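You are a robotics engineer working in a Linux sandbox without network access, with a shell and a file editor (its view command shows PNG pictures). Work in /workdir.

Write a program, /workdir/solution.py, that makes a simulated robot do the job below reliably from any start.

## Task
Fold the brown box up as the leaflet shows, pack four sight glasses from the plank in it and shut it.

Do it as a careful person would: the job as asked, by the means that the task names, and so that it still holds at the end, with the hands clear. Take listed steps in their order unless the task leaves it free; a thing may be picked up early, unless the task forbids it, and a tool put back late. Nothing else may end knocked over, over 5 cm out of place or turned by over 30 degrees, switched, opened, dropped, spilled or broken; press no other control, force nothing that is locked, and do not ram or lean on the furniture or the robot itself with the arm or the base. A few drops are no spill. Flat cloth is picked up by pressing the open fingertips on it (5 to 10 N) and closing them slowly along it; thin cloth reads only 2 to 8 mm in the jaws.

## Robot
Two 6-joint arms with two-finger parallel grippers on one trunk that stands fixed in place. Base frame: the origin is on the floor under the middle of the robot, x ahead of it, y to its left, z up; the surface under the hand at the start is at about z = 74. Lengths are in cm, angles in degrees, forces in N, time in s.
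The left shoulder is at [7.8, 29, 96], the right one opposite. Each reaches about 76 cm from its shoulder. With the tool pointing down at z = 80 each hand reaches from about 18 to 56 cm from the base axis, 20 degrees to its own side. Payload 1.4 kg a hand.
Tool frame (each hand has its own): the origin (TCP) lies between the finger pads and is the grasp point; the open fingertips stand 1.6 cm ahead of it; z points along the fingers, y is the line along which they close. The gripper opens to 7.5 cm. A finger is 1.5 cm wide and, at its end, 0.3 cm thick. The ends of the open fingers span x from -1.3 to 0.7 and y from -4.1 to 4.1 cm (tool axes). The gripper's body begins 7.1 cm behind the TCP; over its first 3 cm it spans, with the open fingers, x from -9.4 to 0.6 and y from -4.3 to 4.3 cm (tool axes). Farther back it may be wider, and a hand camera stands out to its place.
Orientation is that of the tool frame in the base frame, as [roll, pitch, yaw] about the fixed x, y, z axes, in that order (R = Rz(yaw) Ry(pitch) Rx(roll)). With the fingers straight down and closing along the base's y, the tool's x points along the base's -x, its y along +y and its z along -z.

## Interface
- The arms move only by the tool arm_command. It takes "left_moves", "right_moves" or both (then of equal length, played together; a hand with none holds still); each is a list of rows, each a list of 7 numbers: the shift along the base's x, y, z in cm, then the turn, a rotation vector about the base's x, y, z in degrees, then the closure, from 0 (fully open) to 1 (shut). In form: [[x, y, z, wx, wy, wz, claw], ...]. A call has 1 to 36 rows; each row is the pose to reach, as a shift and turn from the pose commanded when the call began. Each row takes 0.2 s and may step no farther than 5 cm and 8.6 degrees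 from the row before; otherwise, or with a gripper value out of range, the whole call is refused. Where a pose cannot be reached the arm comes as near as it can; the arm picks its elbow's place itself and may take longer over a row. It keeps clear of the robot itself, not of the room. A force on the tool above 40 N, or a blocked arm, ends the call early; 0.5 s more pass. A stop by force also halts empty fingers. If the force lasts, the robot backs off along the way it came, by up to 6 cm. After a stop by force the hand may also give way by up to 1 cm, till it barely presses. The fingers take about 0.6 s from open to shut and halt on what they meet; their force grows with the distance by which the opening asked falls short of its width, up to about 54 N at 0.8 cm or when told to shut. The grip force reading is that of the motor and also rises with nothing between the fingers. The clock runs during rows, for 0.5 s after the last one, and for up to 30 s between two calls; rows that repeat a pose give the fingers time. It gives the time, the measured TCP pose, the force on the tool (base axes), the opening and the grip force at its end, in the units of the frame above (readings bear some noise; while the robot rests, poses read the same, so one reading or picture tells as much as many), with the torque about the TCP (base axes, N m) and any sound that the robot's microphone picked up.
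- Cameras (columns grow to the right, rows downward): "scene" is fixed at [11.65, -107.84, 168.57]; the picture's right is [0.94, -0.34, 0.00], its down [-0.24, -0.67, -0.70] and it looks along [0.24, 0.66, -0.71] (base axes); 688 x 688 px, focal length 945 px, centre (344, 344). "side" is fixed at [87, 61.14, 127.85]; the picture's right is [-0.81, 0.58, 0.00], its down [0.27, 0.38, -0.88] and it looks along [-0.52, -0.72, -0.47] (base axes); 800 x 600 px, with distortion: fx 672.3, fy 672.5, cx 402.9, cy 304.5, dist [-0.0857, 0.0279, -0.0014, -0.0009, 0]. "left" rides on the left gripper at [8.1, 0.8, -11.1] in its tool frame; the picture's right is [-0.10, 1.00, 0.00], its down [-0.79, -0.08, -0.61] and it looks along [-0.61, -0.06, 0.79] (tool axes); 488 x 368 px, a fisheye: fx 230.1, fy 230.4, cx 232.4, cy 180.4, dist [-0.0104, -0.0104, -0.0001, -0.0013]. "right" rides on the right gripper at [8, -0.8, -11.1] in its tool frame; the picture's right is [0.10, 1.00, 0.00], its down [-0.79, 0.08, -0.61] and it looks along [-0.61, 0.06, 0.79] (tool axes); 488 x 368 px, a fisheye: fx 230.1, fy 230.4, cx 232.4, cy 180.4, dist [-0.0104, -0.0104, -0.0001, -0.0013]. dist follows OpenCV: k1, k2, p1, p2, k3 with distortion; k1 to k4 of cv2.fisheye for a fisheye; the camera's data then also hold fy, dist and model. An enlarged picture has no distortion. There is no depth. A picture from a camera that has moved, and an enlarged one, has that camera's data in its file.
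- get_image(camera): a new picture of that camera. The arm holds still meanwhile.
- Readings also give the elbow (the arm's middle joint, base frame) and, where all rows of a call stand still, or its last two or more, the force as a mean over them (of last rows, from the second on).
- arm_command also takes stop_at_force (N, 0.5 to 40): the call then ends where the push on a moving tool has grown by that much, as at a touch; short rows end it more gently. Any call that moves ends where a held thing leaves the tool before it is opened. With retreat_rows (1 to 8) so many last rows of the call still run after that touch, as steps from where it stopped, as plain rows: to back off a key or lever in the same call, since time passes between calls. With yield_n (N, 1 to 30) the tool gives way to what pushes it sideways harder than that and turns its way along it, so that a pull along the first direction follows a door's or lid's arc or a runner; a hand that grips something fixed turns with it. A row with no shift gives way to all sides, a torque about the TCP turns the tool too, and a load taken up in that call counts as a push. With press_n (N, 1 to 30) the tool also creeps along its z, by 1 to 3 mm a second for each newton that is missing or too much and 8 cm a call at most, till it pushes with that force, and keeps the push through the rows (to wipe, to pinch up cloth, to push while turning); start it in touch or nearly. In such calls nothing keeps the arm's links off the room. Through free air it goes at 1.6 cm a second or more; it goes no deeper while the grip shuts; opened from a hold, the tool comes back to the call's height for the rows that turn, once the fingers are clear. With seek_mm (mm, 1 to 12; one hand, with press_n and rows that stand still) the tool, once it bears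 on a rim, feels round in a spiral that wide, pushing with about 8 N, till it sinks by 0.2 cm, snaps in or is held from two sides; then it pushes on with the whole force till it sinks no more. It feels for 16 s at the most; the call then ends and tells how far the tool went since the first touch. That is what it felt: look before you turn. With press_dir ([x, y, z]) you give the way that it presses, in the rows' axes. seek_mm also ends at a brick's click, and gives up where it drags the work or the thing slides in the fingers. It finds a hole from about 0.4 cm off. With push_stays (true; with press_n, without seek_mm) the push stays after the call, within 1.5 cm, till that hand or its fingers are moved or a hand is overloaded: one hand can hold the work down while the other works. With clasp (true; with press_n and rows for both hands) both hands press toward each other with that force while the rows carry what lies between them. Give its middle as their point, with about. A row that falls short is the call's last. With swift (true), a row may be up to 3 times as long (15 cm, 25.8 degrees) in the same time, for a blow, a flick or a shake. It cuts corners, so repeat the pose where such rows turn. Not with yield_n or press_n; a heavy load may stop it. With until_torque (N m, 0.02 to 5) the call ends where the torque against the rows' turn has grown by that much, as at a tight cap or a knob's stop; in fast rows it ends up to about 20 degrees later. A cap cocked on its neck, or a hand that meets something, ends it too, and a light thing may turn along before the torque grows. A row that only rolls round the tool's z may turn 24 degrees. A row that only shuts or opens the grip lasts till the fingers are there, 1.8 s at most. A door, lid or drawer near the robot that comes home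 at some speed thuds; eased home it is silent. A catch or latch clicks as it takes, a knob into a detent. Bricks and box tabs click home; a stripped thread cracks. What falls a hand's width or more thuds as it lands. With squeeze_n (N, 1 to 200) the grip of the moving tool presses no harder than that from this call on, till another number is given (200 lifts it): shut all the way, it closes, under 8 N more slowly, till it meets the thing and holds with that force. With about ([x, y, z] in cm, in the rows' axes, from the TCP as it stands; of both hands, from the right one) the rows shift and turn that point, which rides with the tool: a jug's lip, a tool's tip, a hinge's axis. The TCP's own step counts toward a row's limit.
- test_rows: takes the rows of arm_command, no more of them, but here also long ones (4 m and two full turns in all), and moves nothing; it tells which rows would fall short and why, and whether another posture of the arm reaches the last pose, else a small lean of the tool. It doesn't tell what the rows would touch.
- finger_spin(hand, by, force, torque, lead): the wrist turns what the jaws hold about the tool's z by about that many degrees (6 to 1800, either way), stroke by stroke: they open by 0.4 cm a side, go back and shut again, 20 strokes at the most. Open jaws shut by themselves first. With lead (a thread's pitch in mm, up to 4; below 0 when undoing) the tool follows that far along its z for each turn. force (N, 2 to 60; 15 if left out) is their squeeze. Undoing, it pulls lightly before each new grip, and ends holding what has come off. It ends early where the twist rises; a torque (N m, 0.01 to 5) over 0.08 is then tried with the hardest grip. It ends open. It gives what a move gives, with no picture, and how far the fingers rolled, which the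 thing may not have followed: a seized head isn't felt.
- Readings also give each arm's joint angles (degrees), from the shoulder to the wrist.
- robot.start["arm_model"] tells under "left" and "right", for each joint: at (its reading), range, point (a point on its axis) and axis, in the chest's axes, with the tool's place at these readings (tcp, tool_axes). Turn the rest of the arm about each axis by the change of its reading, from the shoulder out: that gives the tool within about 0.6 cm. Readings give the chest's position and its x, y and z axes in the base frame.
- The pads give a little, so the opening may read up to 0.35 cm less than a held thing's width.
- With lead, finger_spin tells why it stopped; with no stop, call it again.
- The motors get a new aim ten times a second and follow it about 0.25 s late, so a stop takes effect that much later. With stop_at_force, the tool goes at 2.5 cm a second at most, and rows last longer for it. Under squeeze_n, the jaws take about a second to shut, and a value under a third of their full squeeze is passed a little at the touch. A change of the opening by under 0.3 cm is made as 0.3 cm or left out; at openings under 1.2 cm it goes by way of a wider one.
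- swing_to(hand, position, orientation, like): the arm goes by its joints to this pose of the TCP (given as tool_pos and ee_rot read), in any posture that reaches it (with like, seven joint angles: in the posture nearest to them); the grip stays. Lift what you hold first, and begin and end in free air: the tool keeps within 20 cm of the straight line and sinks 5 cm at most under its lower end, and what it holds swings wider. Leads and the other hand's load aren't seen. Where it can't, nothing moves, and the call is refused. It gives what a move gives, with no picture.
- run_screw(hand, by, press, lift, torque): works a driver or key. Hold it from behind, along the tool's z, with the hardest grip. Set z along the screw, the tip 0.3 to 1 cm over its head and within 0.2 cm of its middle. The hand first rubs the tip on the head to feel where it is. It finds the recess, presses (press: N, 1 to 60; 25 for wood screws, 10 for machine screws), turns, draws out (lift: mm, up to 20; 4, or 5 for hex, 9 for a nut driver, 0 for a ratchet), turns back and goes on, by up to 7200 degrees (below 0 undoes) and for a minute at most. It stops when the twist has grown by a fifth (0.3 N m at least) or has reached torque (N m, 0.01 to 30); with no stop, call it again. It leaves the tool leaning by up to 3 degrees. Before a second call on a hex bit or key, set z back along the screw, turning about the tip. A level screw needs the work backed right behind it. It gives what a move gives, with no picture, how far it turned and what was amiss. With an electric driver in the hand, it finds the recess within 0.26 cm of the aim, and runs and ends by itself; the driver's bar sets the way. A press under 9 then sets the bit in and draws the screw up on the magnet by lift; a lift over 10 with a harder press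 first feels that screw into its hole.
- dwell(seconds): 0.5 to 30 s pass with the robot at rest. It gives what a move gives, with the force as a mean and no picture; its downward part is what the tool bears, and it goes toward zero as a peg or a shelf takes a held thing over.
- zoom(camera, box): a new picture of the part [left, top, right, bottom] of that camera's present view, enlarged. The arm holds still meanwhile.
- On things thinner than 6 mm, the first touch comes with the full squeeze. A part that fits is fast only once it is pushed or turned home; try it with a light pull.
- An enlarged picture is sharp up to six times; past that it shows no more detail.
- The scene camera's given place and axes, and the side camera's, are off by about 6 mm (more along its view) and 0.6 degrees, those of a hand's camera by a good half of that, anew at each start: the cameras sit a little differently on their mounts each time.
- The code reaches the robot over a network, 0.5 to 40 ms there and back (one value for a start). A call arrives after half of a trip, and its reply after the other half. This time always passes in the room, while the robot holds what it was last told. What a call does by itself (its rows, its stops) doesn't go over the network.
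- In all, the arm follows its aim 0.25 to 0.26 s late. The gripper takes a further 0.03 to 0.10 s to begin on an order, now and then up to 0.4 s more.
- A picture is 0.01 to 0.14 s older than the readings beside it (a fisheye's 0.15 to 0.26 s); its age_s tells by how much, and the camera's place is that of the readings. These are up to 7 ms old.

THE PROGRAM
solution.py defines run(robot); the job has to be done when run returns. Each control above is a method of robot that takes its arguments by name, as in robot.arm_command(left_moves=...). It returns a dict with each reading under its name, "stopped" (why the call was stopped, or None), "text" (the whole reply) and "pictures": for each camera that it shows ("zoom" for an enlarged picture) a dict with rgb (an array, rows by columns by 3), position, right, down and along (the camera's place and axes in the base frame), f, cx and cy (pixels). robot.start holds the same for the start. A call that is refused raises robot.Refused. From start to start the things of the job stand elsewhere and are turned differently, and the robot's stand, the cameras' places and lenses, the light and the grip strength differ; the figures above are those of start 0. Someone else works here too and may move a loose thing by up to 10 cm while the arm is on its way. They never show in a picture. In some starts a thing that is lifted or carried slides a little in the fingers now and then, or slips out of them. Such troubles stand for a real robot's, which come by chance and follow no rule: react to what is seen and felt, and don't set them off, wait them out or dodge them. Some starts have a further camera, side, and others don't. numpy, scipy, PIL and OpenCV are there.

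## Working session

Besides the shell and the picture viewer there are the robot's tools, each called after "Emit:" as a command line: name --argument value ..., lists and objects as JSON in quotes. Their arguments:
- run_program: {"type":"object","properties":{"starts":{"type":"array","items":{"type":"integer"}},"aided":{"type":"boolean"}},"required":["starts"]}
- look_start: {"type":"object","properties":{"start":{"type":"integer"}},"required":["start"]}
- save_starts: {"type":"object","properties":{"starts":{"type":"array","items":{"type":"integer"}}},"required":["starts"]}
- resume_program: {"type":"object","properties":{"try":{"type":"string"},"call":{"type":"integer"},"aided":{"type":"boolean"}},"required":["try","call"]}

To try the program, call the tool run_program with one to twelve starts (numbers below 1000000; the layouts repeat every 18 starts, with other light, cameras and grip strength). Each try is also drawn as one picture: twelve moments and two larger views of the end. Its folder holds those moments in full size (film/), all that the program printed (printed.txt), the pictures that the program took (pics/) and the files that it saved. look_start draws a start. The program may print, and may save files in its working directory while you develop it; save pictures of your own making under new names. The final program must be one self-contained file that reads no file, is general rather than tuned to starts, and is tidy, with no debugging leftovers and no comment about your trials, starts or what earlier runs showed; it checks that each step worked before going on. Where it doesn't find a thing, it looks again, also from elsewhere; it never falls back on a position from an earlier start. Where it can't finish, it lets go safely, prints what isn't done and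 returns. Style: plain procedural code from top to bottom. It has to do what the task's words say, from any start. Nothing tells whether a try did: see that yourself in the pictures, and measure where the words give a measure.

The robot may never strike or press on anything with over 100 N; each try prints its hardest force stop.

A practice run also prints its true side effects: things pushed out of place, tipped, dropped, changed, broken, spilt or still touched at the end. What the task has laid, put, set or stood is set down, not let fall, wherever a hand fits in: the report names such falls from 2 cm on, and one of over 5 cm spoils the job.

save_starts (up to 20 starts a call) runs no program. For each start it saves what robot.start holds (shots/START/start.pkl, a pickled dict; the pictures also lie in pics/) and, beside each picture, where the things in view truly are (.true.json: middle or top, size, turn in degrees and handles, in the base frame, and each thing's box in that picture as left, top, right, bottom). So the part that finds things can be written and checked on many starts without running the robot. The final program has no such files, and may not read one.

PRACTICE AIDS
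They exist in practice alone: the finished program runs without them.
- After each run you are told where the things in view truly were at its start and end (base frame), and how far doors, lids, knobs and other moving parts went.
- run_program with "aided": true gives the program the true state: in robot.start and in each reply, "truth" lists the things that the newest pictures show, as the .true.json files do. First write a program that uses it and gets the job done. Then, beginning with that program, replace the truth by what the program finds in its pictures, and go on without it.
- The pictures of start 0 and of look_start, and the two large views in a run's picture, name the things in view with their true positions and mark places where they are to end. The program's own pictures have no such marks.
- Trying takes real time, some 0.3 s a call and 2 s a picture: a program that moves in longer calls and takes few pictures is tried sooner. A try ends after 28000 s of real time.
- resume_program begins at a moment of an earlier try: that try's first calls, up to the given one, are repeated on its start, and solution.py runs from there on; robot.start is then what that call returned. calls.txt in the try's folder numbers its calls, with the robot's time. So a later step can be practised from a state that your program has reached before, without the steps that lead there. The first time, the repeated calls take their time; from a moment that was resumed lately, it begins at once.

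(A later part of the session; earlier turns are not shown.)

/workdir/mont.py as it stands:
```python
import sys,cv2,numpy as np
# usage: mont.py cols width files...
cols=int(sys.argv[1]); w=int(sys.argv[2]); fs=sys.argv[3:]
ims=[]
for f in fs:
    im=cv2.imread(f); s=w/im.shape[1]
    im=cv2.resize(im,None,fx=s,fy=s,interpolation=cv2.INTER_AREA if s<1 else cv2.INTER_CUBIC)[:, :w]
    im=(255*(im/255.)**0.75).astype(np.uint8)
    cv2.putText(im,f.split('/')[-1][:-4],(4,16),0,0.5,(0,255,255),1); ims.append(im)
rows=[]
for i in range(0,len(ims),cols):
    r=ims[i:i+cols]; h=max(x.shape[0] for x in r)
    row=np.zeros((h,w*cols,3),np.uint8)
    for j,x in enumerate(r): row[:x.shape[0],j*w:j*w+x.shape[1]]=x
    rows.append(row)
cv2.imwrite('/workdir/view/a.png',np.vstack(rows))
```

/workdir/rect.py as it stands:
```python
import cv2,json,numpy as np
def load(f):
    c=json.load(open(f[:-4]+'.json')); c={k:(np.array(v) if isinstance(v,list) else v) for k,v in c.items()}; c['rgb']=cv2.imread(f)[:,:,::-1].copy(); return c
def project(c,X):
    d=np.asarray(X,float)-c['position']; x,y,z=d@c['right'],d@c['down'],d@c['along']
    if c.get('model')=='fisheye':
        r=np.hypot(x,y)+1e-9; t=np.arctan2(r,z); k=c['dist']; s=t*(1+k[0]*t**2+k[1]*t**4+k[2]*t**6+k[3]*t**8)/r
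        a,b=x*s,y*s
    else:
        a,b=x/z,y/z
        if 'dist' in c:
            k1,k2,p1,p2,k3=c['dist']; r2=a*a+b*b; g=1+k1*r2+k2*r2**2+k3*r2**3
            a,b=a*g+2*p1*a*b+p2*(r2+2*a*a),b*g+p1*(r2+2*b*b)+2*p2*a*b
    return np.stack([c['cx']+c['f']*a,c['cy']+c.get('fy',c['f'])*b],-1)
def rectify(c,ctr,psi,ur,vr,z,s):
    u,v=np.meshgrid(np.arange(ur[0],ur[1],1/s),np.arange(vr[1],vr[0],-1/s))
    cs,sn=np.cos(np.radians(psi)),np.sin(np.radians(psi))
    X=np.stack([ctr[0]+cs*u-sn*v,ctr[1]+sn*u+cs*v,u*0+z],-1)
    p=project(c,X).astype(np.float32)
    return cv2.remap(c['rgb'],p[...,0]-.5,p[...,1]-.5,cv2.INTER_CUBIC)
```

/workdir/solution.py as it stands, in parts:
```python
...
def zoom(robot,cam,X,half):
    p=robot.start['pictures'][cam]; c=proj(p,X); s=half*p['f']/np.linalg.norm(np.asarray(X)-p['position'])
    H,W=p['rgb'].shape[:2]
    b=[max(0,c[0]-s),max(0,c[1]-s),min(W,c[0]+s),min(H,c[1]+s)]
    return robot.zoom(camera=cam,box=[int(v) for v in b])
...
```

View /workdir/view/a.png

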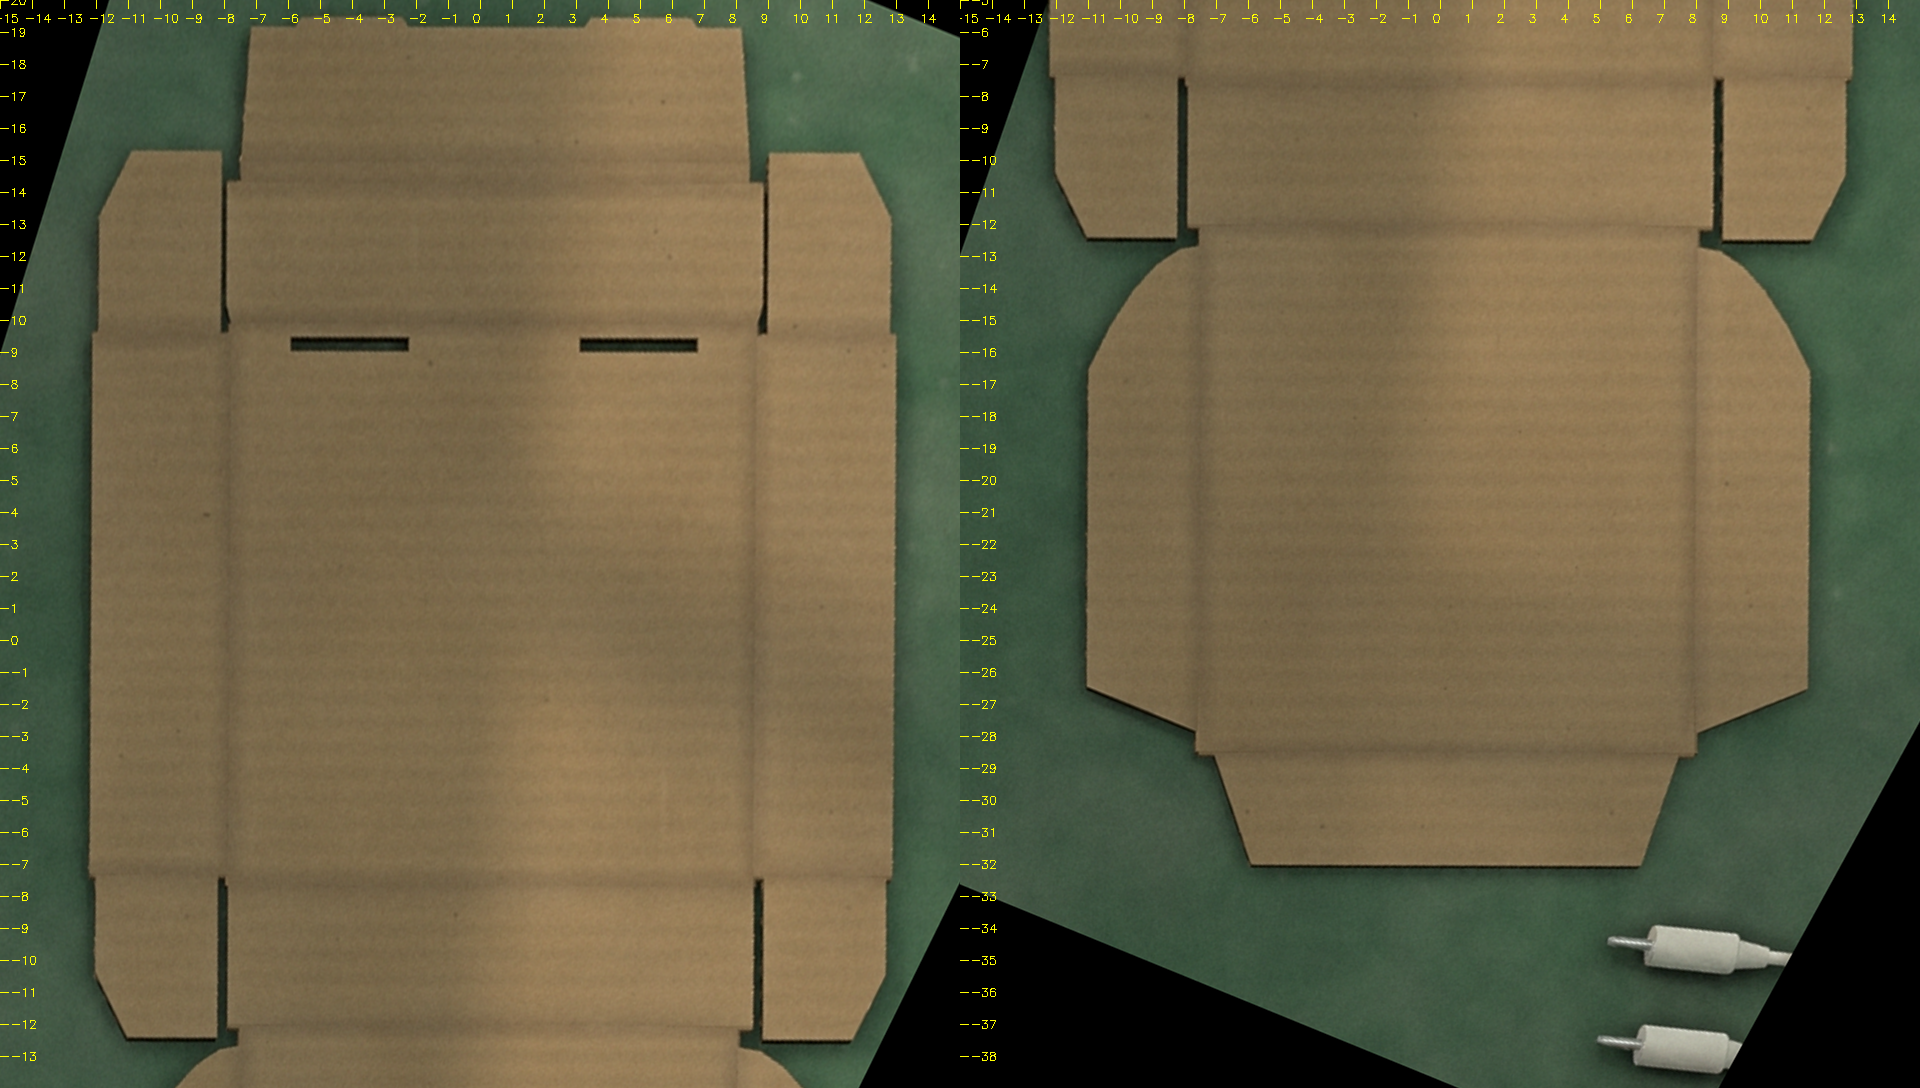

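```bash
cd /workdir
cat > lib.py <<'EOF'
import numpy as np, cv2, pickle, time
from scipy.spatial.transform import Rotation as Rot
np.set_printoptions(precision=2,suppress=True,linewidth=170)
TABLE=74.0
UP=np.array([0,0,1.])
class S: pass
def unit(v):
    v=np.asarray(v,float); return v/np.linalg.norm(v)
def rot(axis,deg): return Rot.from_rotvec(unit(axis)*np.radians(deg)).as_matrix()
def rotvec(R): return np.degrees(Rot.from_matrix(R).as_rotvec())
def from_rpy(a): return Rot.from_euler('xyz',a,degrees=True).as_matrix()
def ik(hand,p,R):
    s=1 if hand=='left' else -1
    W=np.asarray(p)-16.63*R[:,2]-4.4*R[:,0]
    d=W[:2]-[6,30*s]; a=np.degrees(np.arctan2(d[1],d[0]))
    M=rot([0,0,1],-a)@R@np.diag([-1,1,-1])
    pit,rol,yw=Rot.from_matrix(M).as_euler('YXZ',degrees=True)
    r=np.hypot(*d)-2+7.4*np.sin(np.radians(pit)); z=W[2]-96+7.4*np.cos(np.radians(pit))
    L1,L2=26.4,np.hypot(24.5,6); D=np.hypot(r,z)
    c=(D*D-L1*L1-L2*L2)/(2*L1*L2)
    if abs(c)>1: return None
    b=np.arccos(c)
    q2=np.degrees(np.arctan2(r,z)-np.arctan2(L2*np.sin(b),L1+L2*np.cos(b)))
    q3=np.degrees(b+np.arctan2(6,24.5))
    return np.array([-s*a,q2,0,q3,pit-q2-q3+180,90+s*rol,s*yw])
def tool(cam_az,lean_az=0,lean=0):
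    """fingers down, camera side toward azimuth cam_az, then the tips swung toward lean_az by lean"""
    R=rot(UP,cam_az)@np.diag([1.,-1,-1])
    return rot(rot(UP,lean_az)@[0,-1,0],lean)@R
def init(robot):
    S.robot=robot; S.r=robot.start; S.cmd={}; S.claw={}
    for h in ('left','right'):
        S.cmd[h]=meas(h); S.claw[h]=0. if S.r[h+'_opening']>7.2 else 1-S.r[h+'_opening']/7.5
    S.T={}; upd(robot.start)
def upd(r):
    for t in r.get('truth') or []: S.T[t['name'].replace('brown box ','')]=t
def meas(h):
    R=from_rpy(S.r[h+'_ee_rot']); return np.array(S.r[h+'_tool_pos'])+1.6*R[:,2],R
def rows_for(h,ways,step,turn):
    """ways: list of (tip, R, claw[,n]); None keeps"""
    p,R=S.cmd[h]; c=S.claw[h]; out=[]
    for w in ways:
        p1=p if w[0] is None else np.asarray(w[0],float); R1=R if len(w)<2 or w[1] is None else w[1]; c1=c if len(w)<3 or w[2] is None else w[2]
        rv=Rot.from_matrix(R1@R.T).as_rotvec()
        n=max(1,int(np.ceil(max(np.linalg.norm(p1-p)/step,np.degrees(np.linalg.norm(rv))/turn)-1e-6)))
        if len(w)>3: n=max(n,w[3])
        for k in range(1,n+1): out.append((p+(p1-p)*k/n,Rot.from_rotvec(rv*k/n).as_matrix()@R,c+(c1-c)*k/n))
        p,R,c=p1,R1,c1
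    return out
def move(left=None,right=None,step=4.,turn=8.,**kw):
    seq={h:rows_for(h,w,step,turn) for h,w in (('left',left),('right',right)) if w}
    n=max(len(v) for v in seq.values())
    for h in seq: seq[h]+= [seq[h][-1]]*(n-len(seq[h]))
    for i in range(0,n,36):
        a={}
        for h in seq:
            p0,R0=S.cmd[h]
            a[h+'_moves']=[[*map(float,(p-1.6*R[:,2])-(p0-1.6*R0[:,2])),*map(float,rotvec(R@R0.T)),float(np.clip(c,0,1))] for p,R,c in seq[h][i:i+36]]
        S.r=S.robot.arm_command(**a,**kw)
        for h in seq:
            p,R,c=seq[h][i:i+36][-1]; S.cmd[h]=(p,R); S.claw[h]=c
        if S.r['stopped']:
            print('STOP',S.r['stopped'])
            for h in seq: S.cmd[h]=meas(h)
            break
    extra=[k for k in S.r if not k.startswith(('left_','right_','chest')) and k not in ('stopped','text','time','pictures','truth') and 'allow a turn' not in k]
    if extra: print('   note',{k:S.r[k] for k in extra})
    return S.r
def box_truth():
    t=S.T['brown box']; S.c=np.array([*t['centre'][:2],TABLE]); S.psi=(t['yaw']%360)-180
    if 'wall top' in S.T and abs(S.T['front wall']['now'])<3:
        d=np.array(S.T['wall top']['pivot'])-S.c; a=np.degrees(np.arctan2(d[1],d[0]))-90
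        if abs(a-S.psi)<1: S.psi=(a+S.psi)/2
    S.B=rot(UP,S.psi)
def P(u,v,z): return S.c+S.B@[u,v,z]
def Tl(cam_az,lean_az=0,lean=0): return S.B@tool(cam_az,lean_az,lean)
def show(tag,h):
    p,R=meas(h); pc,Rc=S.cmd[h]
    print(f'{tag:10s}{h[0]} tip',S.B.T@(p-S.c),'cmd',S.B.T@(pc-S.c),'rerr',np.round(S.B.T@rotvec(R@Rc.T),1),'F',np.round(S.B.T@S.r[h+'_contact_force'],1),'op',S.r[h+'_opening'])
def proj(p,X):
    d=np.asarray(X)-p['position']; z=d@p['along']
    return np.array([p['cx']+p['f']*(d@p['right'])/z,p['cy']+p['f']*(d@p['down'])/z])
def snap(tag,X=None,half=20,cam='scene'):
    if X is None: X=P(0,0,3)
    p=S.robot.start['pictures'][cam] if cam in S.robot.start['pictures'] else S.pics[cam]; c=proj(p,X); s=half*p['f']/np.linalg.norm(np.asarray(X)-p['position'])
    H,W=p['rgb'].shape[:2]
    r=S.robot.zoom(camera=cam,box=[int(v) for v in [max(0,c[0]-s),max(0,c[1]-s),min(W,c[0]+s),min(H,c[1]+s)]])
    upd(r); report(tag,r); return r
def report(tag,r):
    o=[]
    for t in r.get('truth') or []:
        n=t['name'].replace('brown box ','')
        if 'now' in t and abs(t['now'])>0.5: o.append(f"{n.replace('right','near').replace('left','far')} {t['now']:.0f}")
        if n=='brown box': o.append(f"box {t['centre']} {t['yaw']%360-180} tilt {t['tilt']}")
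    print('==',tag,'; '.join(o))
EOF
cat > mk.sh <<'EOF'
#!/bin/bash
cd /workdir; cat lib.py "$@" > solution.py
EOF
chmod +x mk.sh
cat > e1.py <<'EOF'
def run(robot):
    init(robot); box_truth()
    RL=Tl(120,-55,35); print(ik('left',P(-3,3,2),RL))
    RR=Tl(270,180,0); print(ik('right',P(13.5,-3,2),RR))
    move(left=[(P(-3,12,14),RL,1),(P(-3,3,3),)],right=[(P(0,-12,16),Tl(180),1),(P(13.7,-3,8),RR),(P(13.7,-3,3),)]); show('above','left'); show('above','right')
    move(left=[(P(-3,3,-0.7),)],step=0.5); show('hold','left')
    for z in (1,0.5,0,-0.5):
        move(right=[(P(13.7,-3,z),)],step=0.5); show('down','right')
    snap('a',P(12,-3,1),6,'side')
    move(right=[(P(13.7,-3,0.0),)],step=0.5); show('down','right')
    for u in (13,12.5,12):
        move(right=[(P(u,-3,0.0),)],step=0.5); show('in','right')
    snap('b',P(12,-3,1),6,'side')
    for a in (15,30,50,70,90):
        move(right=[(P(8.15+3.9*np.cos(np.radians(a)),-3,3.0*np.sin(np.radians(a))),)],step=0.3); show('arc','right')
        snap(a,P(8,-3,1),10,'side')
    move(right=[(P(13,-3,4),),(P(13,-3,9),)],step=1)
    snap('rel')
    move(right=[(P(13,-3,3),),(P(6,-3,3),)],step=1)
    snap('over')
    move(right=[(P(13,-3,3),),(P(13,-3,9),)],step=1)
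    snap('rel')
    robot.dwell(seconds=20)
    snap('rel20')
EOF
./mk.sh e1.py
```

```text
(no output)
```

Emit:
run_program --starts '[15]' --aided true

```text
start 15: the program ran to its end; ended at 49 s after 30 calls; force stops 0; side effects: sg box is still touched; picture: runs/005_start15/film.png
truly, at the start (base frame, cm): brown box middle [43.7, -16.9, 74.1], turned -174.0 degrees; sight glass middle [48.5, 8.7, 75.8], turned 80.0 degrees; brown box inside top [43.7, -17.1, 74.3], turned -174.0 degrees; sight glass middle [32.5, 8.7, 75.8], turned 0.0 degrees; sight glass middle [56.5, 8.7, 75.8], turned 120.0 degrees; sight glass middle [40.5, 8.7, 75.8], turned 40.0 degrees; plank middle [44.5, 8.7, 74.4], turned -90.0 degrees; brown box right side middle [33.4, -18.0, 74.1], turned to 0.0 degrees (shut 90.0, open 0.0); brown box right front ear middle [32.3, -7.0, 74.1], turned to -0.0 degrees (shut 90.0, open 0.0); brown box inner wall middle [42.1, -1.3, 74.1], turned to 0.0 degrees (shut 90.0, open 0.0); brown box wall top middle [42.3, -3.7, 74.1], turned to -0.0 degrees (shut 90.0, open 0.0); brown box front wall middle [42.6, -6.2, 74.1], turned to -0.0 degrees (shut 90.0, open 0.0); brown box right back ear middle [34.5, -28.7, 74.1], turned to 0.0 degrees (shut 90.0, open 0.0); brown box back wall middle [44.8, -27.7, 74.1], turned to -0.0 degrees (shut 90.0, open 0.0); brown box left front ear middle [52.8, -4.9, 74.1], turned to -0.0 degrees (shut 90.0, open 0.0); duster middle [64.8, 21.9, 76.0], its own corners [[53.0, 22.4, 74.1], [65.1, 27.8, 74.1], [76.0, 13.9, 76.5], [72.8, 23.3, 75.8]], 21% lying open
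truly, at the end (base frame, cm): brown box middle [44.1, -17.4, 74.1], turned -174.0 degrees; sight glass middle [48.5, 8.7, 75.8], turned 80.0 degrees; brown box inside top [44.1, -17.6, 74.3], turned -174.0 degrees; sight glass middle [32.5, 8.7, 75.8], turned 0.0 degrees; sight glass middle [56.5, 8.7, 75.8], turned 120.0 degrees; sight glass middle [40.5, 8.7, 75.8], turned 40.0 degrees; brown box front wall middle [43.0, -6.6, 74.2], turned to 0.0 degrees (shut 90.0, open 0.0); brown box right side middle [33.8, -18.5, 74.2], turned to 0.2 degrees (shut 90.0, open 0.0); brown box right front ear middle [32.7, -7.5, 74.2], turned to 0.0 degrees (shut 90.0, open 0.0); brown box wall top middle [42.7, -4.2, 74.2], turned to -0.0 degrees (shut 90.0, open 0.0); brown box inner wall middle [42.5, -1.7, 74.2], turned to -0.0 degrees (shut 90.0, open 0.0); brown box left side middle [54.3, -16.4, 74.2], turned to 0.1 degrees (shut 90.0, open 0.0); brown box left back ear middle [55.4, -27.1, 74.2], turned to 0.0 degrees (shut 90.0, open 0.0); brown box left front ear middle [53.2, -5.4, 74.2], turned to 0.0 degrees (shut 90.0, open 0.0); brown box back wall middle [45.2, -28.2, 74.1], turned to 0.0 degrees (shut 90.0, open 0.0); brown box right back ear middle [34.9, -29.2, 74.2], turned to 0.0 degrees (shut 90.0, open 0.0)
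truly, parts that move: brown box right side turns from 90 (shut) to 0 (open) degrees: 0 at the start, 0 to 0.2 on the way, 0.2 at the end; brown box right front ear turns from 90 (shut) to 0 (open) degrees: -0 at the start, -0 to -0 on the way, 0 at the end; brown box inner wall turns from 90 (shut) to 0 (open) degrees: 0 at the start, 0 to 0 on the way, -0 at the end; brown box wall top turns from 90 (shut) to 0 (open) degrees: -0 at the start, -0 to -0 on the way, -0 at the end; brown box front wall turns from 90 (shut) to 0 (open) degrees: -0 at the start, -0 to -0 on the way, 0 at the end; brown box right back ear turns from 90 (shut) to 0 (open) degrees: 0 at the start, 0 to 0 on the way, 0 at the end; brown box back wall turns from 90 (shut) to 0 (open) degrees: -0 at the start, -0 to -0 on the way, 0 at the end; brown box left front ear turns from 90 (shut) to 0 (open) degrees: -0 at the start, -0 to -0 on the way, 0 at the end
5]
   note {'right hand out of reach, approached as far as the arm can': 'row 17 (row 17: joint 4 at its end (1 is at the shoulder); short by 1.7 cm and 7.0 degrees)'}
above     l tip [-3.19  3.1   2.9 ] cmd [-3.  3.  3.] rerr [ 0.2  0.3 -0.7] F [0.  1.9 0. ] op 0.0
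above     r tip [11.37 -4.51  9.44] cmd [13.7 -3.   3. ] rerr [  0.2  -0.5 -15.7] F [-1.7 -0.1  0.6] op 0.0
hold      l tip [-3.08  2.96  0.58] cmd [-3.   3.  -0.7] rerr [ 0.1 -0.1 -0.6] F [-5.4  8.  23.3] op 0.0
down      r tip [10.89 -4.69  6.96] cmd [13.7 -3.   1. ] rerr [ -0.2   0.8 -15.6] F [6.1 0.6 0.8] op 0.0
down      r tip [10.95 -4.66  6.51] cmd [13.7 -3.   0.5] rerr [ -0.1   0.6 -15.6] F [ 5.2  0.  -1. ] op 0.0
down      r tip [10.86 -4.69  6.02] cmd [13.7 -3.   0. ] rerr [ -0.2   0.8 -15.6] F [ 6.2  0.4 -0.8] op 0.0
down      r tip [10.98 -4.68  5.65] cmd [13.7 -3.  -0.5] rerr [ -0.1   0.5 -15.5] F [ 0.   0.1 -0.9] op 0.0
== a box [43.9, -17.2, 74.1] 6.0 tilt 0
down      r tip [11.42 -4.58  6.16] cmd [13.7 -3.   0. ] rerr [  0.1  -0.4 -15.5] F [1.  0.5 0.6] op 0.0
in        r tip [10.17 -4.69  5.94] cmd [13. -3.  0.] rerr [ -0.2   0.8 -15.4] F [5.9 0.6 0. ] op 0.0
in        r tip [ 9.67 -4.68  5.95] cmd [12.5 -3.   0. ] rerr [ -0.2   0.8 -15.3] F [ 4.9  1.1 -1.3] op 0.0
in        r tip [ 9.21 -4.62  5.94] cmd [12. -3.  0.] rerr [ -0.2   0.8 -15.2] F [ 5.7  1.2 -1.3] op 0.0
== b box [43.9, -17.2, 74.1] 6.0 tilt 0
arc       r tip [ 9.64 -4.54  6.68] cmd [11.92 -3.    0.78] rerr [  0.1  -0.1 -15.2] F [ 0.7 -0.6 -1.2] op 0.0
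== 15 box [43.9, -17.2, 74.1] 6.0 tilt 0
arc       r tip [ 9.25 -4.57  7.57] cmd [11.53 -3.    1.5 ] rerr [  0.2  -0.2 -15.1] F [ 5.4  0.5 -0.7] op 0.0
== 30 box [43.9, -17.2, 74.1] 6.0 tilt 0
arc       r tip [ 8.03 -4.66  8.3 ] cmd [10.66 -3.    2.3 ] rerr [ -0.1   0.6 -15. ] F [ 5.2  0.3 -1.2] op 0.0
== 50 box [43.9, -17.2, 74.1] 6.0 tilt 0
arc       r tip [ 6.88 -4.65  8.82] cmd [ 9.48 -3.    2.82] rerr [ -0.1   0.5 -14.7] F [4.6 0.7 0.1] op 0.0
== 70 box [43.9, -17.2, 74.1] 6.0 tilt 0
arc       r tip [ 5.53 -4.67  9.02] cmd [ 8.15 -3.    3.  ] rerr [ -0.1   0.6 -14.5] F [ 4.4  0.6 -0.3] op 0.0
== 90 box [43.9, -17.2, 74.1] 6.0 tilt 0
   note {'right hand out of reach, approached as far as the arm can': 'row 8 (row 8: joint 4 at its end (1 is at the shoulder); short by 1.1 cm and 0.0 degrees)'}
== rel box [43.9, -17.3, 74.1] 6.0 tilt 0
== over box [44.0, -17.3, 74.1] 6.0 tilt 0
== rel box [44.0, -17.3, 74.1] 6.0 tilt 0
== rel20 box [44.1, -17.4, 74.1] 6.0 tilt 0
```

```bash
cd /workdir; python3 - <<'EOF'
s=open('lib.py').read()
s=s.replace("def tool(cam_az","""LO=np.array([-148,-88,-1,2,-88,2,-118.]); HI=np.array([173,118,1,175,88,178,118.])
def margin(h,tip,R):
    q=ik(h,np.asarray(tip)-1.6*R[:,2],R)
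    if q is None: return -99
    return min(np.delete(np.minimum(q-LO,HI-q),2).min(),(q[3]-13.8-10)/3)
def tool(cam_az""")
s=s.replace("    for i in range(0,n,36):\n","""    for h in seq:
        m=[margin(h,p,R) for p,R,c in seq[h]]
        if min(m)<0: print('UNREACH',h,np.argmin(m),len(m),round(min(m),1))
    for i in range(0,n,36):
""")
open('lib.py','w').write(s)
EOF
cat > e1.py <<'EOF'
def run(robot):
    init(robot); box_truth()
    RL=Tl(120,-55,30)
    RR=Tl(270,180,0)
    move(left=[(P(-3,22,16),RL,1),(P(-3,5,3),)],right=[(P(0,-12,16),Tl(180),1),(P(13.7,-3,8),RR),(P(13.7,-3,3),)]); show('above','left'); show('above','right')
    move(left=[(P(-3,5,-0.2),)],step=0.5); show('hold','left')
    for z in (1,0.5,0,-0.5):
        move(right=[(P(13.7,-3,z),)],step=0.5); show('down','right')
    move(right=[(P(13.7,-3,0.0),)],step=0.5); show('down','right')
    for u in (13,12.5,12):
        move(right=[(P(u,-3,0.0),)],step=0.5); show('in','right')
    snap('b',P(12,-3,1),6)
    for a in (15,30,50,70,90):
        move(right=[(P(8.15+3.9*np.cos(np.radians(a)),-3,3.0*np.sin(np.radians(a))),)],step=0.3); show('arc','right')
        snap(a,P(8,-3,1),10)
    move(right=[(P(13,-3,4),),(P(13,-3,9),)],step=1)
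    snap('rel')
    move(right=[(P(13,-3,3),),(P(6,-3,3),)],step=1)
    snap('over')
    move(right=[(P(13,-3,3),),(P(13,-3,9),)],step=1)
    snap('rel')
    robot.dwell(seconds=20)
    snap('rel20')
EOF
./mk.sh e1.py
```

```text
(no output)
```

Emit:
run_program --starts '[11]' --aided true

```text
start 11: the program ran to its end; ended at 50 s after 29 calls; force stops 0; side effects: sg box is still touched; picture: runs/006_start11/film.png
truly, at the start (base frame, cm): brown box middle [35.3, -22.6, 74.1], turned -173.0 degrees; sight glass middle [43.1, 5.1, 75.8], turned 74.0 degrees; brown box inside top [35.3, -22.7, 74.3], turned -173.0 degrees; sight glass middle [51.0, 4.2, 75.8], turned 114.0 degrees; sight glass middle [27.2, 6.8, 75.8], turned -6.0 degrees; sight glass middle [35.1, 5.9, 75.8], turned 34.0 degrees; brown box right front ear middle [23.8, -12.8, 74.1], turned to -0.0 degrees (shut 90.0, open 0.0); brown box right side middle [25.0, -23.8, 74.1], turned to 0.0 degrees (shut 90.0, open 0.0); brown box front wall middle [34.0, -11.8, 74.1], turned to -0.0 degrees (shut 90.0, open 0.0); brown box wall top middle [33.7, -9.3, 74.1], turned to -0.0 degrees (shut 90.0, open 0.0); brown box inner wall middle [33.4, -6.9, 74.1], turned to 0.0 degrees (shut 90.0, open 0.0); brown box right back ear middle [26.3, -34.4, 74.1], turned to 0.0 degrees (shut 90.0, open 0.0); brown box left front ear middle [44.2, -10.4, 74.1], turned to -0.0 degrees (shut 90.0, open 0.0); brown box back wall middle [36.5, -33.3, 74.1], turned to -0.0 degrees (shut 90.0, open 0.0); brown box left side middle [45.5, -21.4, 74.1], turned to 0.0 degrees (shut 90.0, open 0.0); brown box left back ear middle [46.7, -32.1, 74.1], turned to 0.0 degrees (shut 90.0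, open 0.0)
truly, at the end (base frame, cm): brown box middle [35.4, -22.7, 74.1], turned -173.0 degrees; sight glass middle [43.1, 5.1, 75.8], turned 74.0 degrees; brown box inside top [35.4, -22.9, 74.3], turned -173.0 degrees; sight glass middle [51.0, 4.2, 75.8], turned 114.0 degrees; sight glass middle [27.2, 6.8, 75.8], turned -6.0 degrees; sight glass middle [35.1, 5.9, 75.8], turned 34.0 degrees; brown box front wall middle [34.1, -11.9, 74.1], turned to 0.0 degrees (shut 90.0, open 0.0); brown box right side middle [25.1, -23.9, 74.1], turned to 0.0 degrees (shut 90.0, open 0.0); brown box right front ear middle [23.9, -12.9, 74.2], turned to 0.0 degrees (shut 90.0, open 0.0); brown box wall top middle [33.8, -9.5, 74.2], turned to -0.0 degrees (shut 90.0, open 0.0); brown box left side middle [45.6, -21.5, 74.2], turned to 1.4 degrees (shut 90.0, open 0.0); brown box inner wall middle [33.5, -7.0, 74.2], turned to -0.0 degrees (shut 90.0, open 0.0); brown box left back ear middle [46.8, -32.2, 74.2], turned to -0.0 degrees (shut 90.0, open 0.0); brown box left front ear middle [44.3, -10.6, 74.2], turned to -0.0 degrees (shut 90.0, open 0.0); brown box back wall middle [36.6, -33.5, 74.1], turned to 0.0 degrees (shut 90.0, open 0.0); brown box right back ear middle [26.4, -34.6, 74.2], turned to 0.0 degrees (shut 90.0, open 0.0)
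truly, parts that move: brown box right front ear turns from 90 (shut) to 0 (open) degrees: -0 at the start, -0 to -0 on the way, 0 at the end; brown box right side turns from 90 (shut) to 0 (open) degrees: 0 at the start, 0 to 0 on the way, 0 at the end; brown box front wall turns from 90 (shut) to 0 (open) degrees: -0 at the start, -0 to -0 on the way, 0 at the end; brown box wall top turns from 90 (shut) to 0 (open) degrees: -0 at the start, -0 to -0 on the way, -0 at the end; brown box inner wall turns from 90 (shut) to 0 (open) degrees: 0 at the start, 0 to 0 on the way, -0 at the end; brown box right back ear turns from 90 (shut) to 0 (open) degrees: 0 at the start, 0 to 0 on the way, 0 at the end; brown box left front ear turns from 90 (shut) to 0 (open) degrees: -0 at the start, -0 to -0 on the way, -0 at the end; brown box back wall turns from 90 (shut) to 0 (open) degrees: -0 at the start, -0 to -0 on the way, 0 at the end
above     l tip [-3.36  4.96  3.86] cmd [-3.  5.  3.] rerr [-0.5 -0.3 -0.6] F [-0.6  3.6  0.5] op 0.0
above     r tip [13.37 -3.29  3.11] cmd [13.7 -3.   3. ] rerr [-0.4  1.1 -0.7] F [-0.3 -0.4 -0.3] op 0.0
hold      l tip [-3.23  5.26  0.32] cmd [-3.   5.  -0.2] rerr [ 0.8  0.1 -0.3] F [-2.6  4.5  8. ] op 0.0
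down      r tip [13.7  -3.21  1.22] cmd [13.7 -3.   1. ] rerr [-0.3  0.4 -0.6] F [0.9 0.3 1.2] op 0.0
down      r tip [13.7  -3.13  0.7 ] cmd [13.7 -3.   0.5] rerr [-0.3  0.4 -0.5] F [-0.6  0.7  1. ] op 0.0
down      r tip [13.67 -3.07  0.28] cmd [13.7 -3.   0. ] rerr [-0.3  0.4 -0.4] F [-0.8  0.2  2.1] op 0.0
down      r tip [13.59 -3.06 -0.26] cmd [13.7 -3.  -0.5] rerr [-0.3  0.5 -0.4] F [-1.2 -0.5  1.7] op 0.0
down      r tip [13.73 -3.08 -0.14] cmd [13.7 -3.   0. ] rerr [-0.3  0.2 -0.5] F [-0.9 -0.2  0.4] op 0.0
in        r tip [13.13 -3.16 -0.19] cmd [13. -3.  0.] rerr [-0.2  0.  -0.3] F [ 3.9  1.1 -1.4] op 0.0
in        r tip [12.75 -3.15 -0.2 ] cmd [12.5 -3.   0. ] rerr [-0.2 -0.2 -0.2] F [ 4.3  0.9 -1.1] op 0.0
in        r tip [12.61 -3.14 -0.2 ] cmd [12. -3.  0.] rerr [-0.2 -0.9 -0.1] F [ 4.6 -1.  -1.4] op 0.0
== b box [35.3, -22.6, 74.1] 7.0 tilt 0
arc       r tip [11.98 -3.06  0.58] cmd [11.92 -3.    0.78] rerr [-0.4  0.2  0.1] F [ 2.3 -0.5 -1.3] op 0.0
== 15 box [35.3, -22.6, 74.1] 7.0 tilt 0; far side 1
arc       r tip [11.65 -3.1   1.26] cmd [11.53 -3.    1.5 ] rerr [-0.3 -0.1  0.1] F [ 2.6 -0.  -1.1] op 0.0
== 30 box [35.3, -22.6, 74.1] 7.0 tilt 0; far side 1
arc       r tip [10.77 -3.09  2.14] cmd [10.66 -3.    2.3 ] rerr [-0.3 -0.2  0.3] F [ 2.2 -0.2 -1. ] op 0.0
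== 50 box [35.3, -22.6, 74.1] 7.0 tilt 0; far side 1
arc       r tip [ 9.18 -3.25  2.55] cmd [ 9.48 -3.    2.82] rerr [-0.4  0.7  0.4] F [ 3.6 -0.6 -2.1] op 0.0
== 70 box [35.3, -22.6, 74.1] 7.0 tilt 0; far side 1
arc       r tip [ 8.   -3.07  2.8 ] cmd [ 8.15 -3.    3.  ] rerr [-0.4  0.6  0.6] F [ 3.6 -0.9 -1.4] op 0.0
== 90 box [35.3, -22.6, 74.1] 7.0 tilt 0; far side 1
== rel box [35.3, -22.6, 74.1] 7.0 tilt 0; far side 1
== over box [35.3, -22.6, 74.1] 7.0 tilt 0; far side 1
== rel box [35.3, -22.6, 74.1] 7.0 tilt 0; far side 1
== rel20 box [35.4, -22.7, 74.1] 7.0 tilt 0; far side 1
```

```bash
cd /workdir; python3 mont.py 3 560 $(ls runs/006_start11/pics/*zoom.png | head -2) runs/006_start11/film/03*
```

```text
(no output)
```

View /workdir/view/a.png

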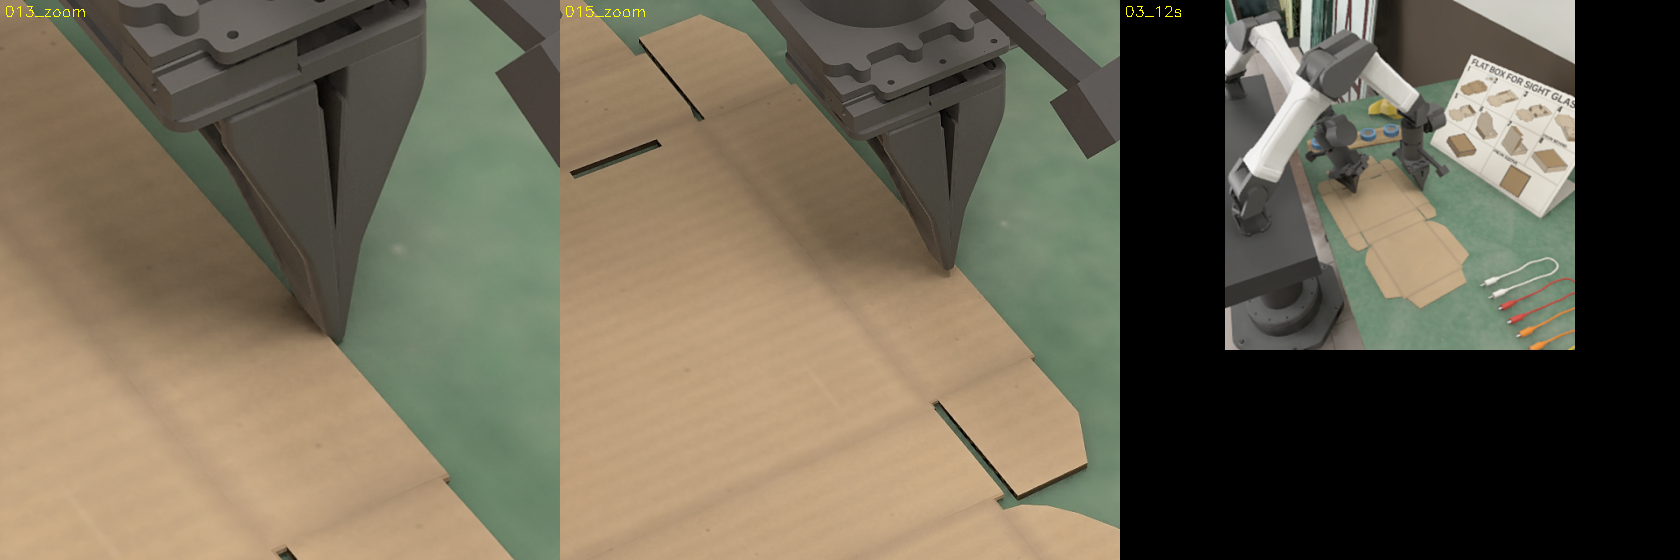

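```bash
cd /workdir; cat >> lib.py <<'EOF'
def loc(h): return S.B.T@(meas(h)[0]-S.c)
def mv(h,ways,**kw): return move(**{h:ways},**kw)
def pol(a,r): return r*np.cos(np.radians(a)),r*np.sin(np.radians(a))
EOF
cat > e1.py <<'EOF'
def run(robot):
    init(robot); box_truth()
    RL=Tl(120,-55,30)
    RR=Tl(270,180,25)
    move(left=[(P(-3,22,16),RL,1),(P(-3,5,3),)],right=[(P(0,-12,16),Tl(180),1),(P(13.7,-3,8),RR),(P(13.7,-3,3),)])
    move(left=[(P(-3,5,-0.4),)],step=0.5); show('hold','left')
    move(right=[(P(13.7,-3,-1.2),)],step=0.5); show('down','right')
    z0=loc('right')[2]
    move(right=[(P(13.7,-3,z0-.1),),(P(12,-3,z0-.1),)],step=0.3); show('in','right')
    snap('b',P(12,-3,1),6)
    u0=loc('right')[0]
    for a in (10,20,35,50,70,90):
        du,dz=pol(a,u0-8.15-.7)
        move(right=[(P(8.15+du,-3,z0+dz*.8),)],step=0.3); show('arc','right')
        snap(a,P(8,-3,1),10)
    move(right=[(P(13,-3,4),),(P(13,-3,7),)],step=1)
    snap('rel')
    move(right=[(P(13,-3,3),Tl(270)),(P(6,-3,3),)],step=1)
    snap('over')
    move(right=[(P(13,-3,3),),(P(13,-3,9),)],step=1)
    snap('rel')
    robot.dwell(seconds=20)
    snap('rel20')
EOF
./mk.sh e1.py
```

```text
(no output)
```

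Emit:
run_program --starts '[11]' --aided true

```text
start 11: the program ran to its end; ended at 48 s after 25 calls; force stops 0; side effects: none; picture: runs/007_start11/film.png
truly, at the start (base frame, cm): brown box middle [35.3, -22.6, 74.1], turned -173.0 degrees; sight glass middle [43.1, 5.1, 75.8], turned 74.0 degrees; brown box inside top [35.3, -22.7, 74.3], turned -173.0 degrees; sight glass middle [51.0, 4.2, 75.8], turned 114.0 degrees; sight glass middle [27.2, 6.8, 75.8], turned -6.0 degrees; sight glass middle [35.1, 5.9, 75.8], turned 34.0 degrees; brown box right front ear middle [23.8, -12.8, 74.1], turned to -0.0 degrees (shut 90.0, open 0.0); brown box right side middle [25.0, -23.8, 74.1], turned to 0.0 degrees (shut 90.0, open 0.0); brown box front wall middle [34.0, -11.8, 74.1], turned to -0.0 degrees (shut 90.0, open 0.0); brown box wall top middle [33.7, -9.3, 74.1], turned to -0.0 degrees (shut 90.0, open 0.0); brown box inner wall middle [33.4, -6.9, 74.1], turned to 0.0 degrees (shut 90.0, open 0.0); brown box right back ear middle [26.3, -34.4, 74.1], turned to 0.0 degrees (shut 90.0, open 0.0); brown box left front ear middle [44.2, -10.4, 74.1], turned to -0.0 degrees (shut 90.0, open 0.0); brown box back wall middle [36.5, -33.3, 74.1], turned to -0.0 degrees (shut 90.0, open 0.0); brown box left side middle [45.5, -21.4, 74.1], turned to 0.0 degrees (shut 90.0, open 0.0); brown box left back ear middle [46.7, -32.1, 74.1], turned to 0.0 degrees (shut 90.0, open 0.0)
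truly, at the end (base frame, cm): brown box middle [35.3, -22.6, 74.1], turned -173.0 degrees; sight glass middle [43.1, 5.1, 75.8], turned 74.0 degrees; brown box inside top [35.3, -22.7, 74.3], turned -173.0 degrees; sight glass middle [51.0, 4.2, 75.8], turned 114.0 degrees; sight glass middle [27.2, 6.8, 75.8], turned -6.0 degrees; sight glass middle [35.1, 5.9, 75.8], turned 34.0 degrees; brown box wall top middle [33.7, -9.3, 74.1], turned to -0.0 degrees (shut 90.0, open 0.0); brown box inner wall middle [33.4, -6.9, 74.1], turned to 0.0 degrees (shut 90.0, open 0.0); brown box front wall middle [34.0, -11.8, 74.1], turned to -0.0 degrees (shut 90.0, open 0.0); brown box right front ear middle [23.8, -12.8, 74.1], turned to -0.0 degrees (shut 90.0, open 0.0); brown box left back ear middle [46.7, -32.1, 74.1], turned to 0.0 degrees (shut 90.0, open 0.0); brown box left side middle [45.5, -21.4, 74.1], turned to 0.0 degrees (shut 90.0, open 0.0); brown box right side middle [25.0, -23.8, 74.1], turned to 0.0 degrees (shut 90.0, open 0.0); brown box left front ear middle [44.2, -10.4, 74.1], turned to -0.0 degrees (shut 90.0, open 0.0); brown box back wall middle [36.5, -33.3, 74.1], turned to -0.0 degrees (shut 90.0, open 0.0); plank middle [39.1, 5.5, 74.4], turned -96.0 degrees
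truly, parts that move: brown box right front ear turns from 90 (shut) to 0 (open) degrees: -0 at the start, -0 to -0 on the way, -0 at the end; brown box right side turns from 90 (shut) to 0 (open) degrees: 0 at the start, 0 to 0 on the way, 0 at the end; brown box front wall turns from 90 (shut) to 0 (open) degrees: -0 at the start, -0 to -0 on the way, -0 at the end; brown box wall top turns from 90 (shut) to 0 (open) degrees: -0 at the start, -0 to -0 on the way, -0 at the end; brown box inner wall turns from 90 (shut) to 0 (open) degrees: 0 at the start, 0 to 0 on the way, 0 at the end; brown box right back ear turns from 90 (shut) to 0 (open) degrees: 0 at the start, 0 to 0 on the way, 0 at the end; brown box left front ear turns from 90 (shut) to 0 (open) degrees: -0 at the start, -0 to -0 on the way, -0 at the end; brown box back wall turns from 90 (shut) to 0 (open) degrees: -0 at the start, -0 to -0 on the way, -0 at the end
UNREACH right 16 20 -99
   note {'right hand out of reach, approached as far as the arm can': 'row 15 (row 15: joint 4 at its end (1 is at the shoulder); short by 1.5 cm and 7.0 degrees)'}
hold      l tip [-3.19 13.62  6.19] cmd [-3.   5.  -0.4] rerr [ 0.4  0.1 -0.3] F [-0.6  0.5 -0.1] op 0.0
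UNREACH right 0 9 -99
down      r tip [ 8.95 -5.98  6.58] cmd [13.7 -3.  -1.2] rerr [ -6.8  -6.5 -28.8] F [ 0.1 -0.4  0.9] op 0.0
UNREACH right 0 32 -99
   note {'right hand out of reach, approached as far as the arm can': 'row 19 (row 19: joint 4 at its end (1 is at the shoulder); short by 0.5 cm and 0.0 degrees)'}
in        r tip [ 8.82 -5.99 11.15] cmd [12.   -3.    6.48] rerr [ -6.7  -6.9 -28.8] F [ 4.5 -0.6 -0.8] op 0.0
== b box [35.3, -22.6, 74.1] 7.0 tilt 0
UNREACH right 0 13 -15.8
arc       r tip [ 4.84 -6.06 11.53] cmd [ 8.12 -3.    6.57] rerr [ -6.8  -6.3 -28.7] F [ 4.5 -0.3 -0.4] op 0.0
== 10 box [35.3, -22.6, 74.1] 7.0 tilt 0
arc       r tip [ 4.81 -6.09 11.49] cmd [ 8.12 -3.    6.57] rerr [ -6.9  -6.4 -28.8] F [ 4.2 -0.9  0.1] op 0.0
== 20 box [35.3, -22.6, 74.1] 7.0 tilt 0
arc       r tip [ 4.82 -6.09 11.48] cmd [ 8.12 -3.    6.56] rerr [ -6.9  -6.4 -28.8] F [-0.1  0.1 -0.7] op 0.0
== 35 box [35.3, -22.6, 74.1] 7.0 tilt 0
arc       r tip [ 4.83 -6.08 11.49] cmd [ 8.13 -3.    6.56] rerr [ -6.8  -6.4 -28.8] F [ 0.5  0.8 -1. ] op 0.0
== 50 box [35.3, -22.6, 74.1] 7.0 tilt 0
arc       r tip [ 4.82 -6.05 11.47] cmd [ 8.14 -3.    6.55] rerr [ -6.8  -6.4 -28.7] F [ 2.8 -0.2  0.1] op 0.0
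== 70 box [35.3, -22.6, 74.1] 7.0 tilt 0
arc       r tip [ 4.83 -6.05 11.46] cmd [ 8.15 -3.    6.55] rerr [ -6.8  -6.5 -28.7] F [3.3 0.7 0. ] op 0.0
== 90 box [35.3, -22.6, 74.1] 7.0 tilt 0
UNREACH right 5 9 -99
   note {'right hand out of reach, approached as far as the arm can': 'row 8 (row 8: joint 4 at its end (1 is at the shoulder); short by 0.8 cm and 0.0 degrees)'}
== rel box [35.3, -22.6, 74.1] 7.0 tilt 0
UNREACH right 0 11 -2.4
== over box [35.3, -22.6, 74.1] 7.0 tilt 0
== rel box [35.3, -22.6, 74.1] 7.0 tilt 0
== rel20 box [35.3, -22.6, 74.1] 7.0 tilt 0
```

```bash
cd /workdir; cat > dry.py <<'EOF'
import sys,pickle,json,glob,runpy,numpy as np,io,contextlib
from scipy.spatial.transform import Rotation as Rot
class Fake:
    class Refused(Exception): pass
    def __init__(s,n):
        s.start=pickle.load(open(f'/workdir/shots/{n}/start.pkl','rb'))
        s.truth=[t for f in glob.glob(f'/workdir/shots/{n}/pics/*.true.json') for t in json.load(open(f))['things']]
        s.start['truth']=s.truth; s.r={k:v for k,v in s.start.items() if k not in('pictures','truth','arm_model')}
        s.cmd={h:(np.array(s.r[h+'_tool_pos']),Rot.from_euler('xyz',s.r[h+'_ee_rot'],degrees=True)) for h in('left','right')}
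    def arm_command(s,left_moves=None,right_moves=None,**kw):
        for h,m in(('left',left_moves),('right',right_moves)):
            if m:
                p,R=s.cmd[h]; p=p+m[-1][:3]; R=Rot.from_rotvec(m[-1][3:6],degrees=True)*R; s.cmd[h]=(p,R)
                q=p.copy(); q[2]=max(q[2],74-1.6*R.as_matrix()[2,2])
                s.r[h+'_tool_pos']=list(q); s.r[h+'_ee_rot']=list(R.as_euler('xyz',degrees=True))
        return dict(s.r,pictures={})
    def zoom(s,**k): return dict(pictures={})
    def get_image(s,**k): return dict(pictures={})
    def dwell(s,**k): return dict(s.r,pictures={})
for n in sys.argv[1:]:
    o=io.StringIO()
    with contextlib.redirect_stdout(o): runpy.run_path('/workdir/solution.py')['run'](Fake(int(n)))
    L=o.getvalue().splitlines()
    print(n,[(l,L[i+1][:14] if i+1<len(L) else '') for i,l in enumerate(L) if 'UNREACH' in l][:6])
EOF
cat > e1.py <<'EOF'
def run(robot):
    init(robot); box_truth()
    RL=Tl(120,-55,35)
    RR=Tl(180,0,20)
    move(left=[(P(0,22,16),RL,1),(P(0,6,3),)],right=[(P(-13.7,-3,8),RR,1),(P(-13.7,-3,3),)])
    move(left=[(P(0,6,-0.4),)],step=0.5); show('hold','left')
    move(right=[(P(-13.7,-3,-1.2),)],step=0.5); show('down','right')
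    z0=loc('right')[2]
    move(right=[(P(-13.7,-3,z0-.1),),(P(-12,-3,z0-.1),)],step=0.3); show('in','right')
    snap('b',P(-12,-3,1),6)
    u0=-loc('right')[0]
    for a in (10,20,35,50,70,90):
        du,dz=pol(a,u0-8.15-.7)
        move(right=[(P(-8.15-du,-3,z0+dz*.8),)],step=0.3); show('arc','right')
        snap(a,P(-8,-3,1),10)
    move(right=[(P(-13,-3,4),),(P(-13,-3,7),)],step=1)
    snap('rel')
    move(right=[(P(-13,-3,3),),(P(-6,-3,3),)],step=1)
    snap('over')
    move(right=[(P(-13,-3,3),),(P(-13,-3,9),)],step=1)
    snap('rel')
    robot.dwell(seconds=20)
    snap('rel20')
EOF
./mk.sh e1.py; python3 dry.py 15
```

```text
15 []
```

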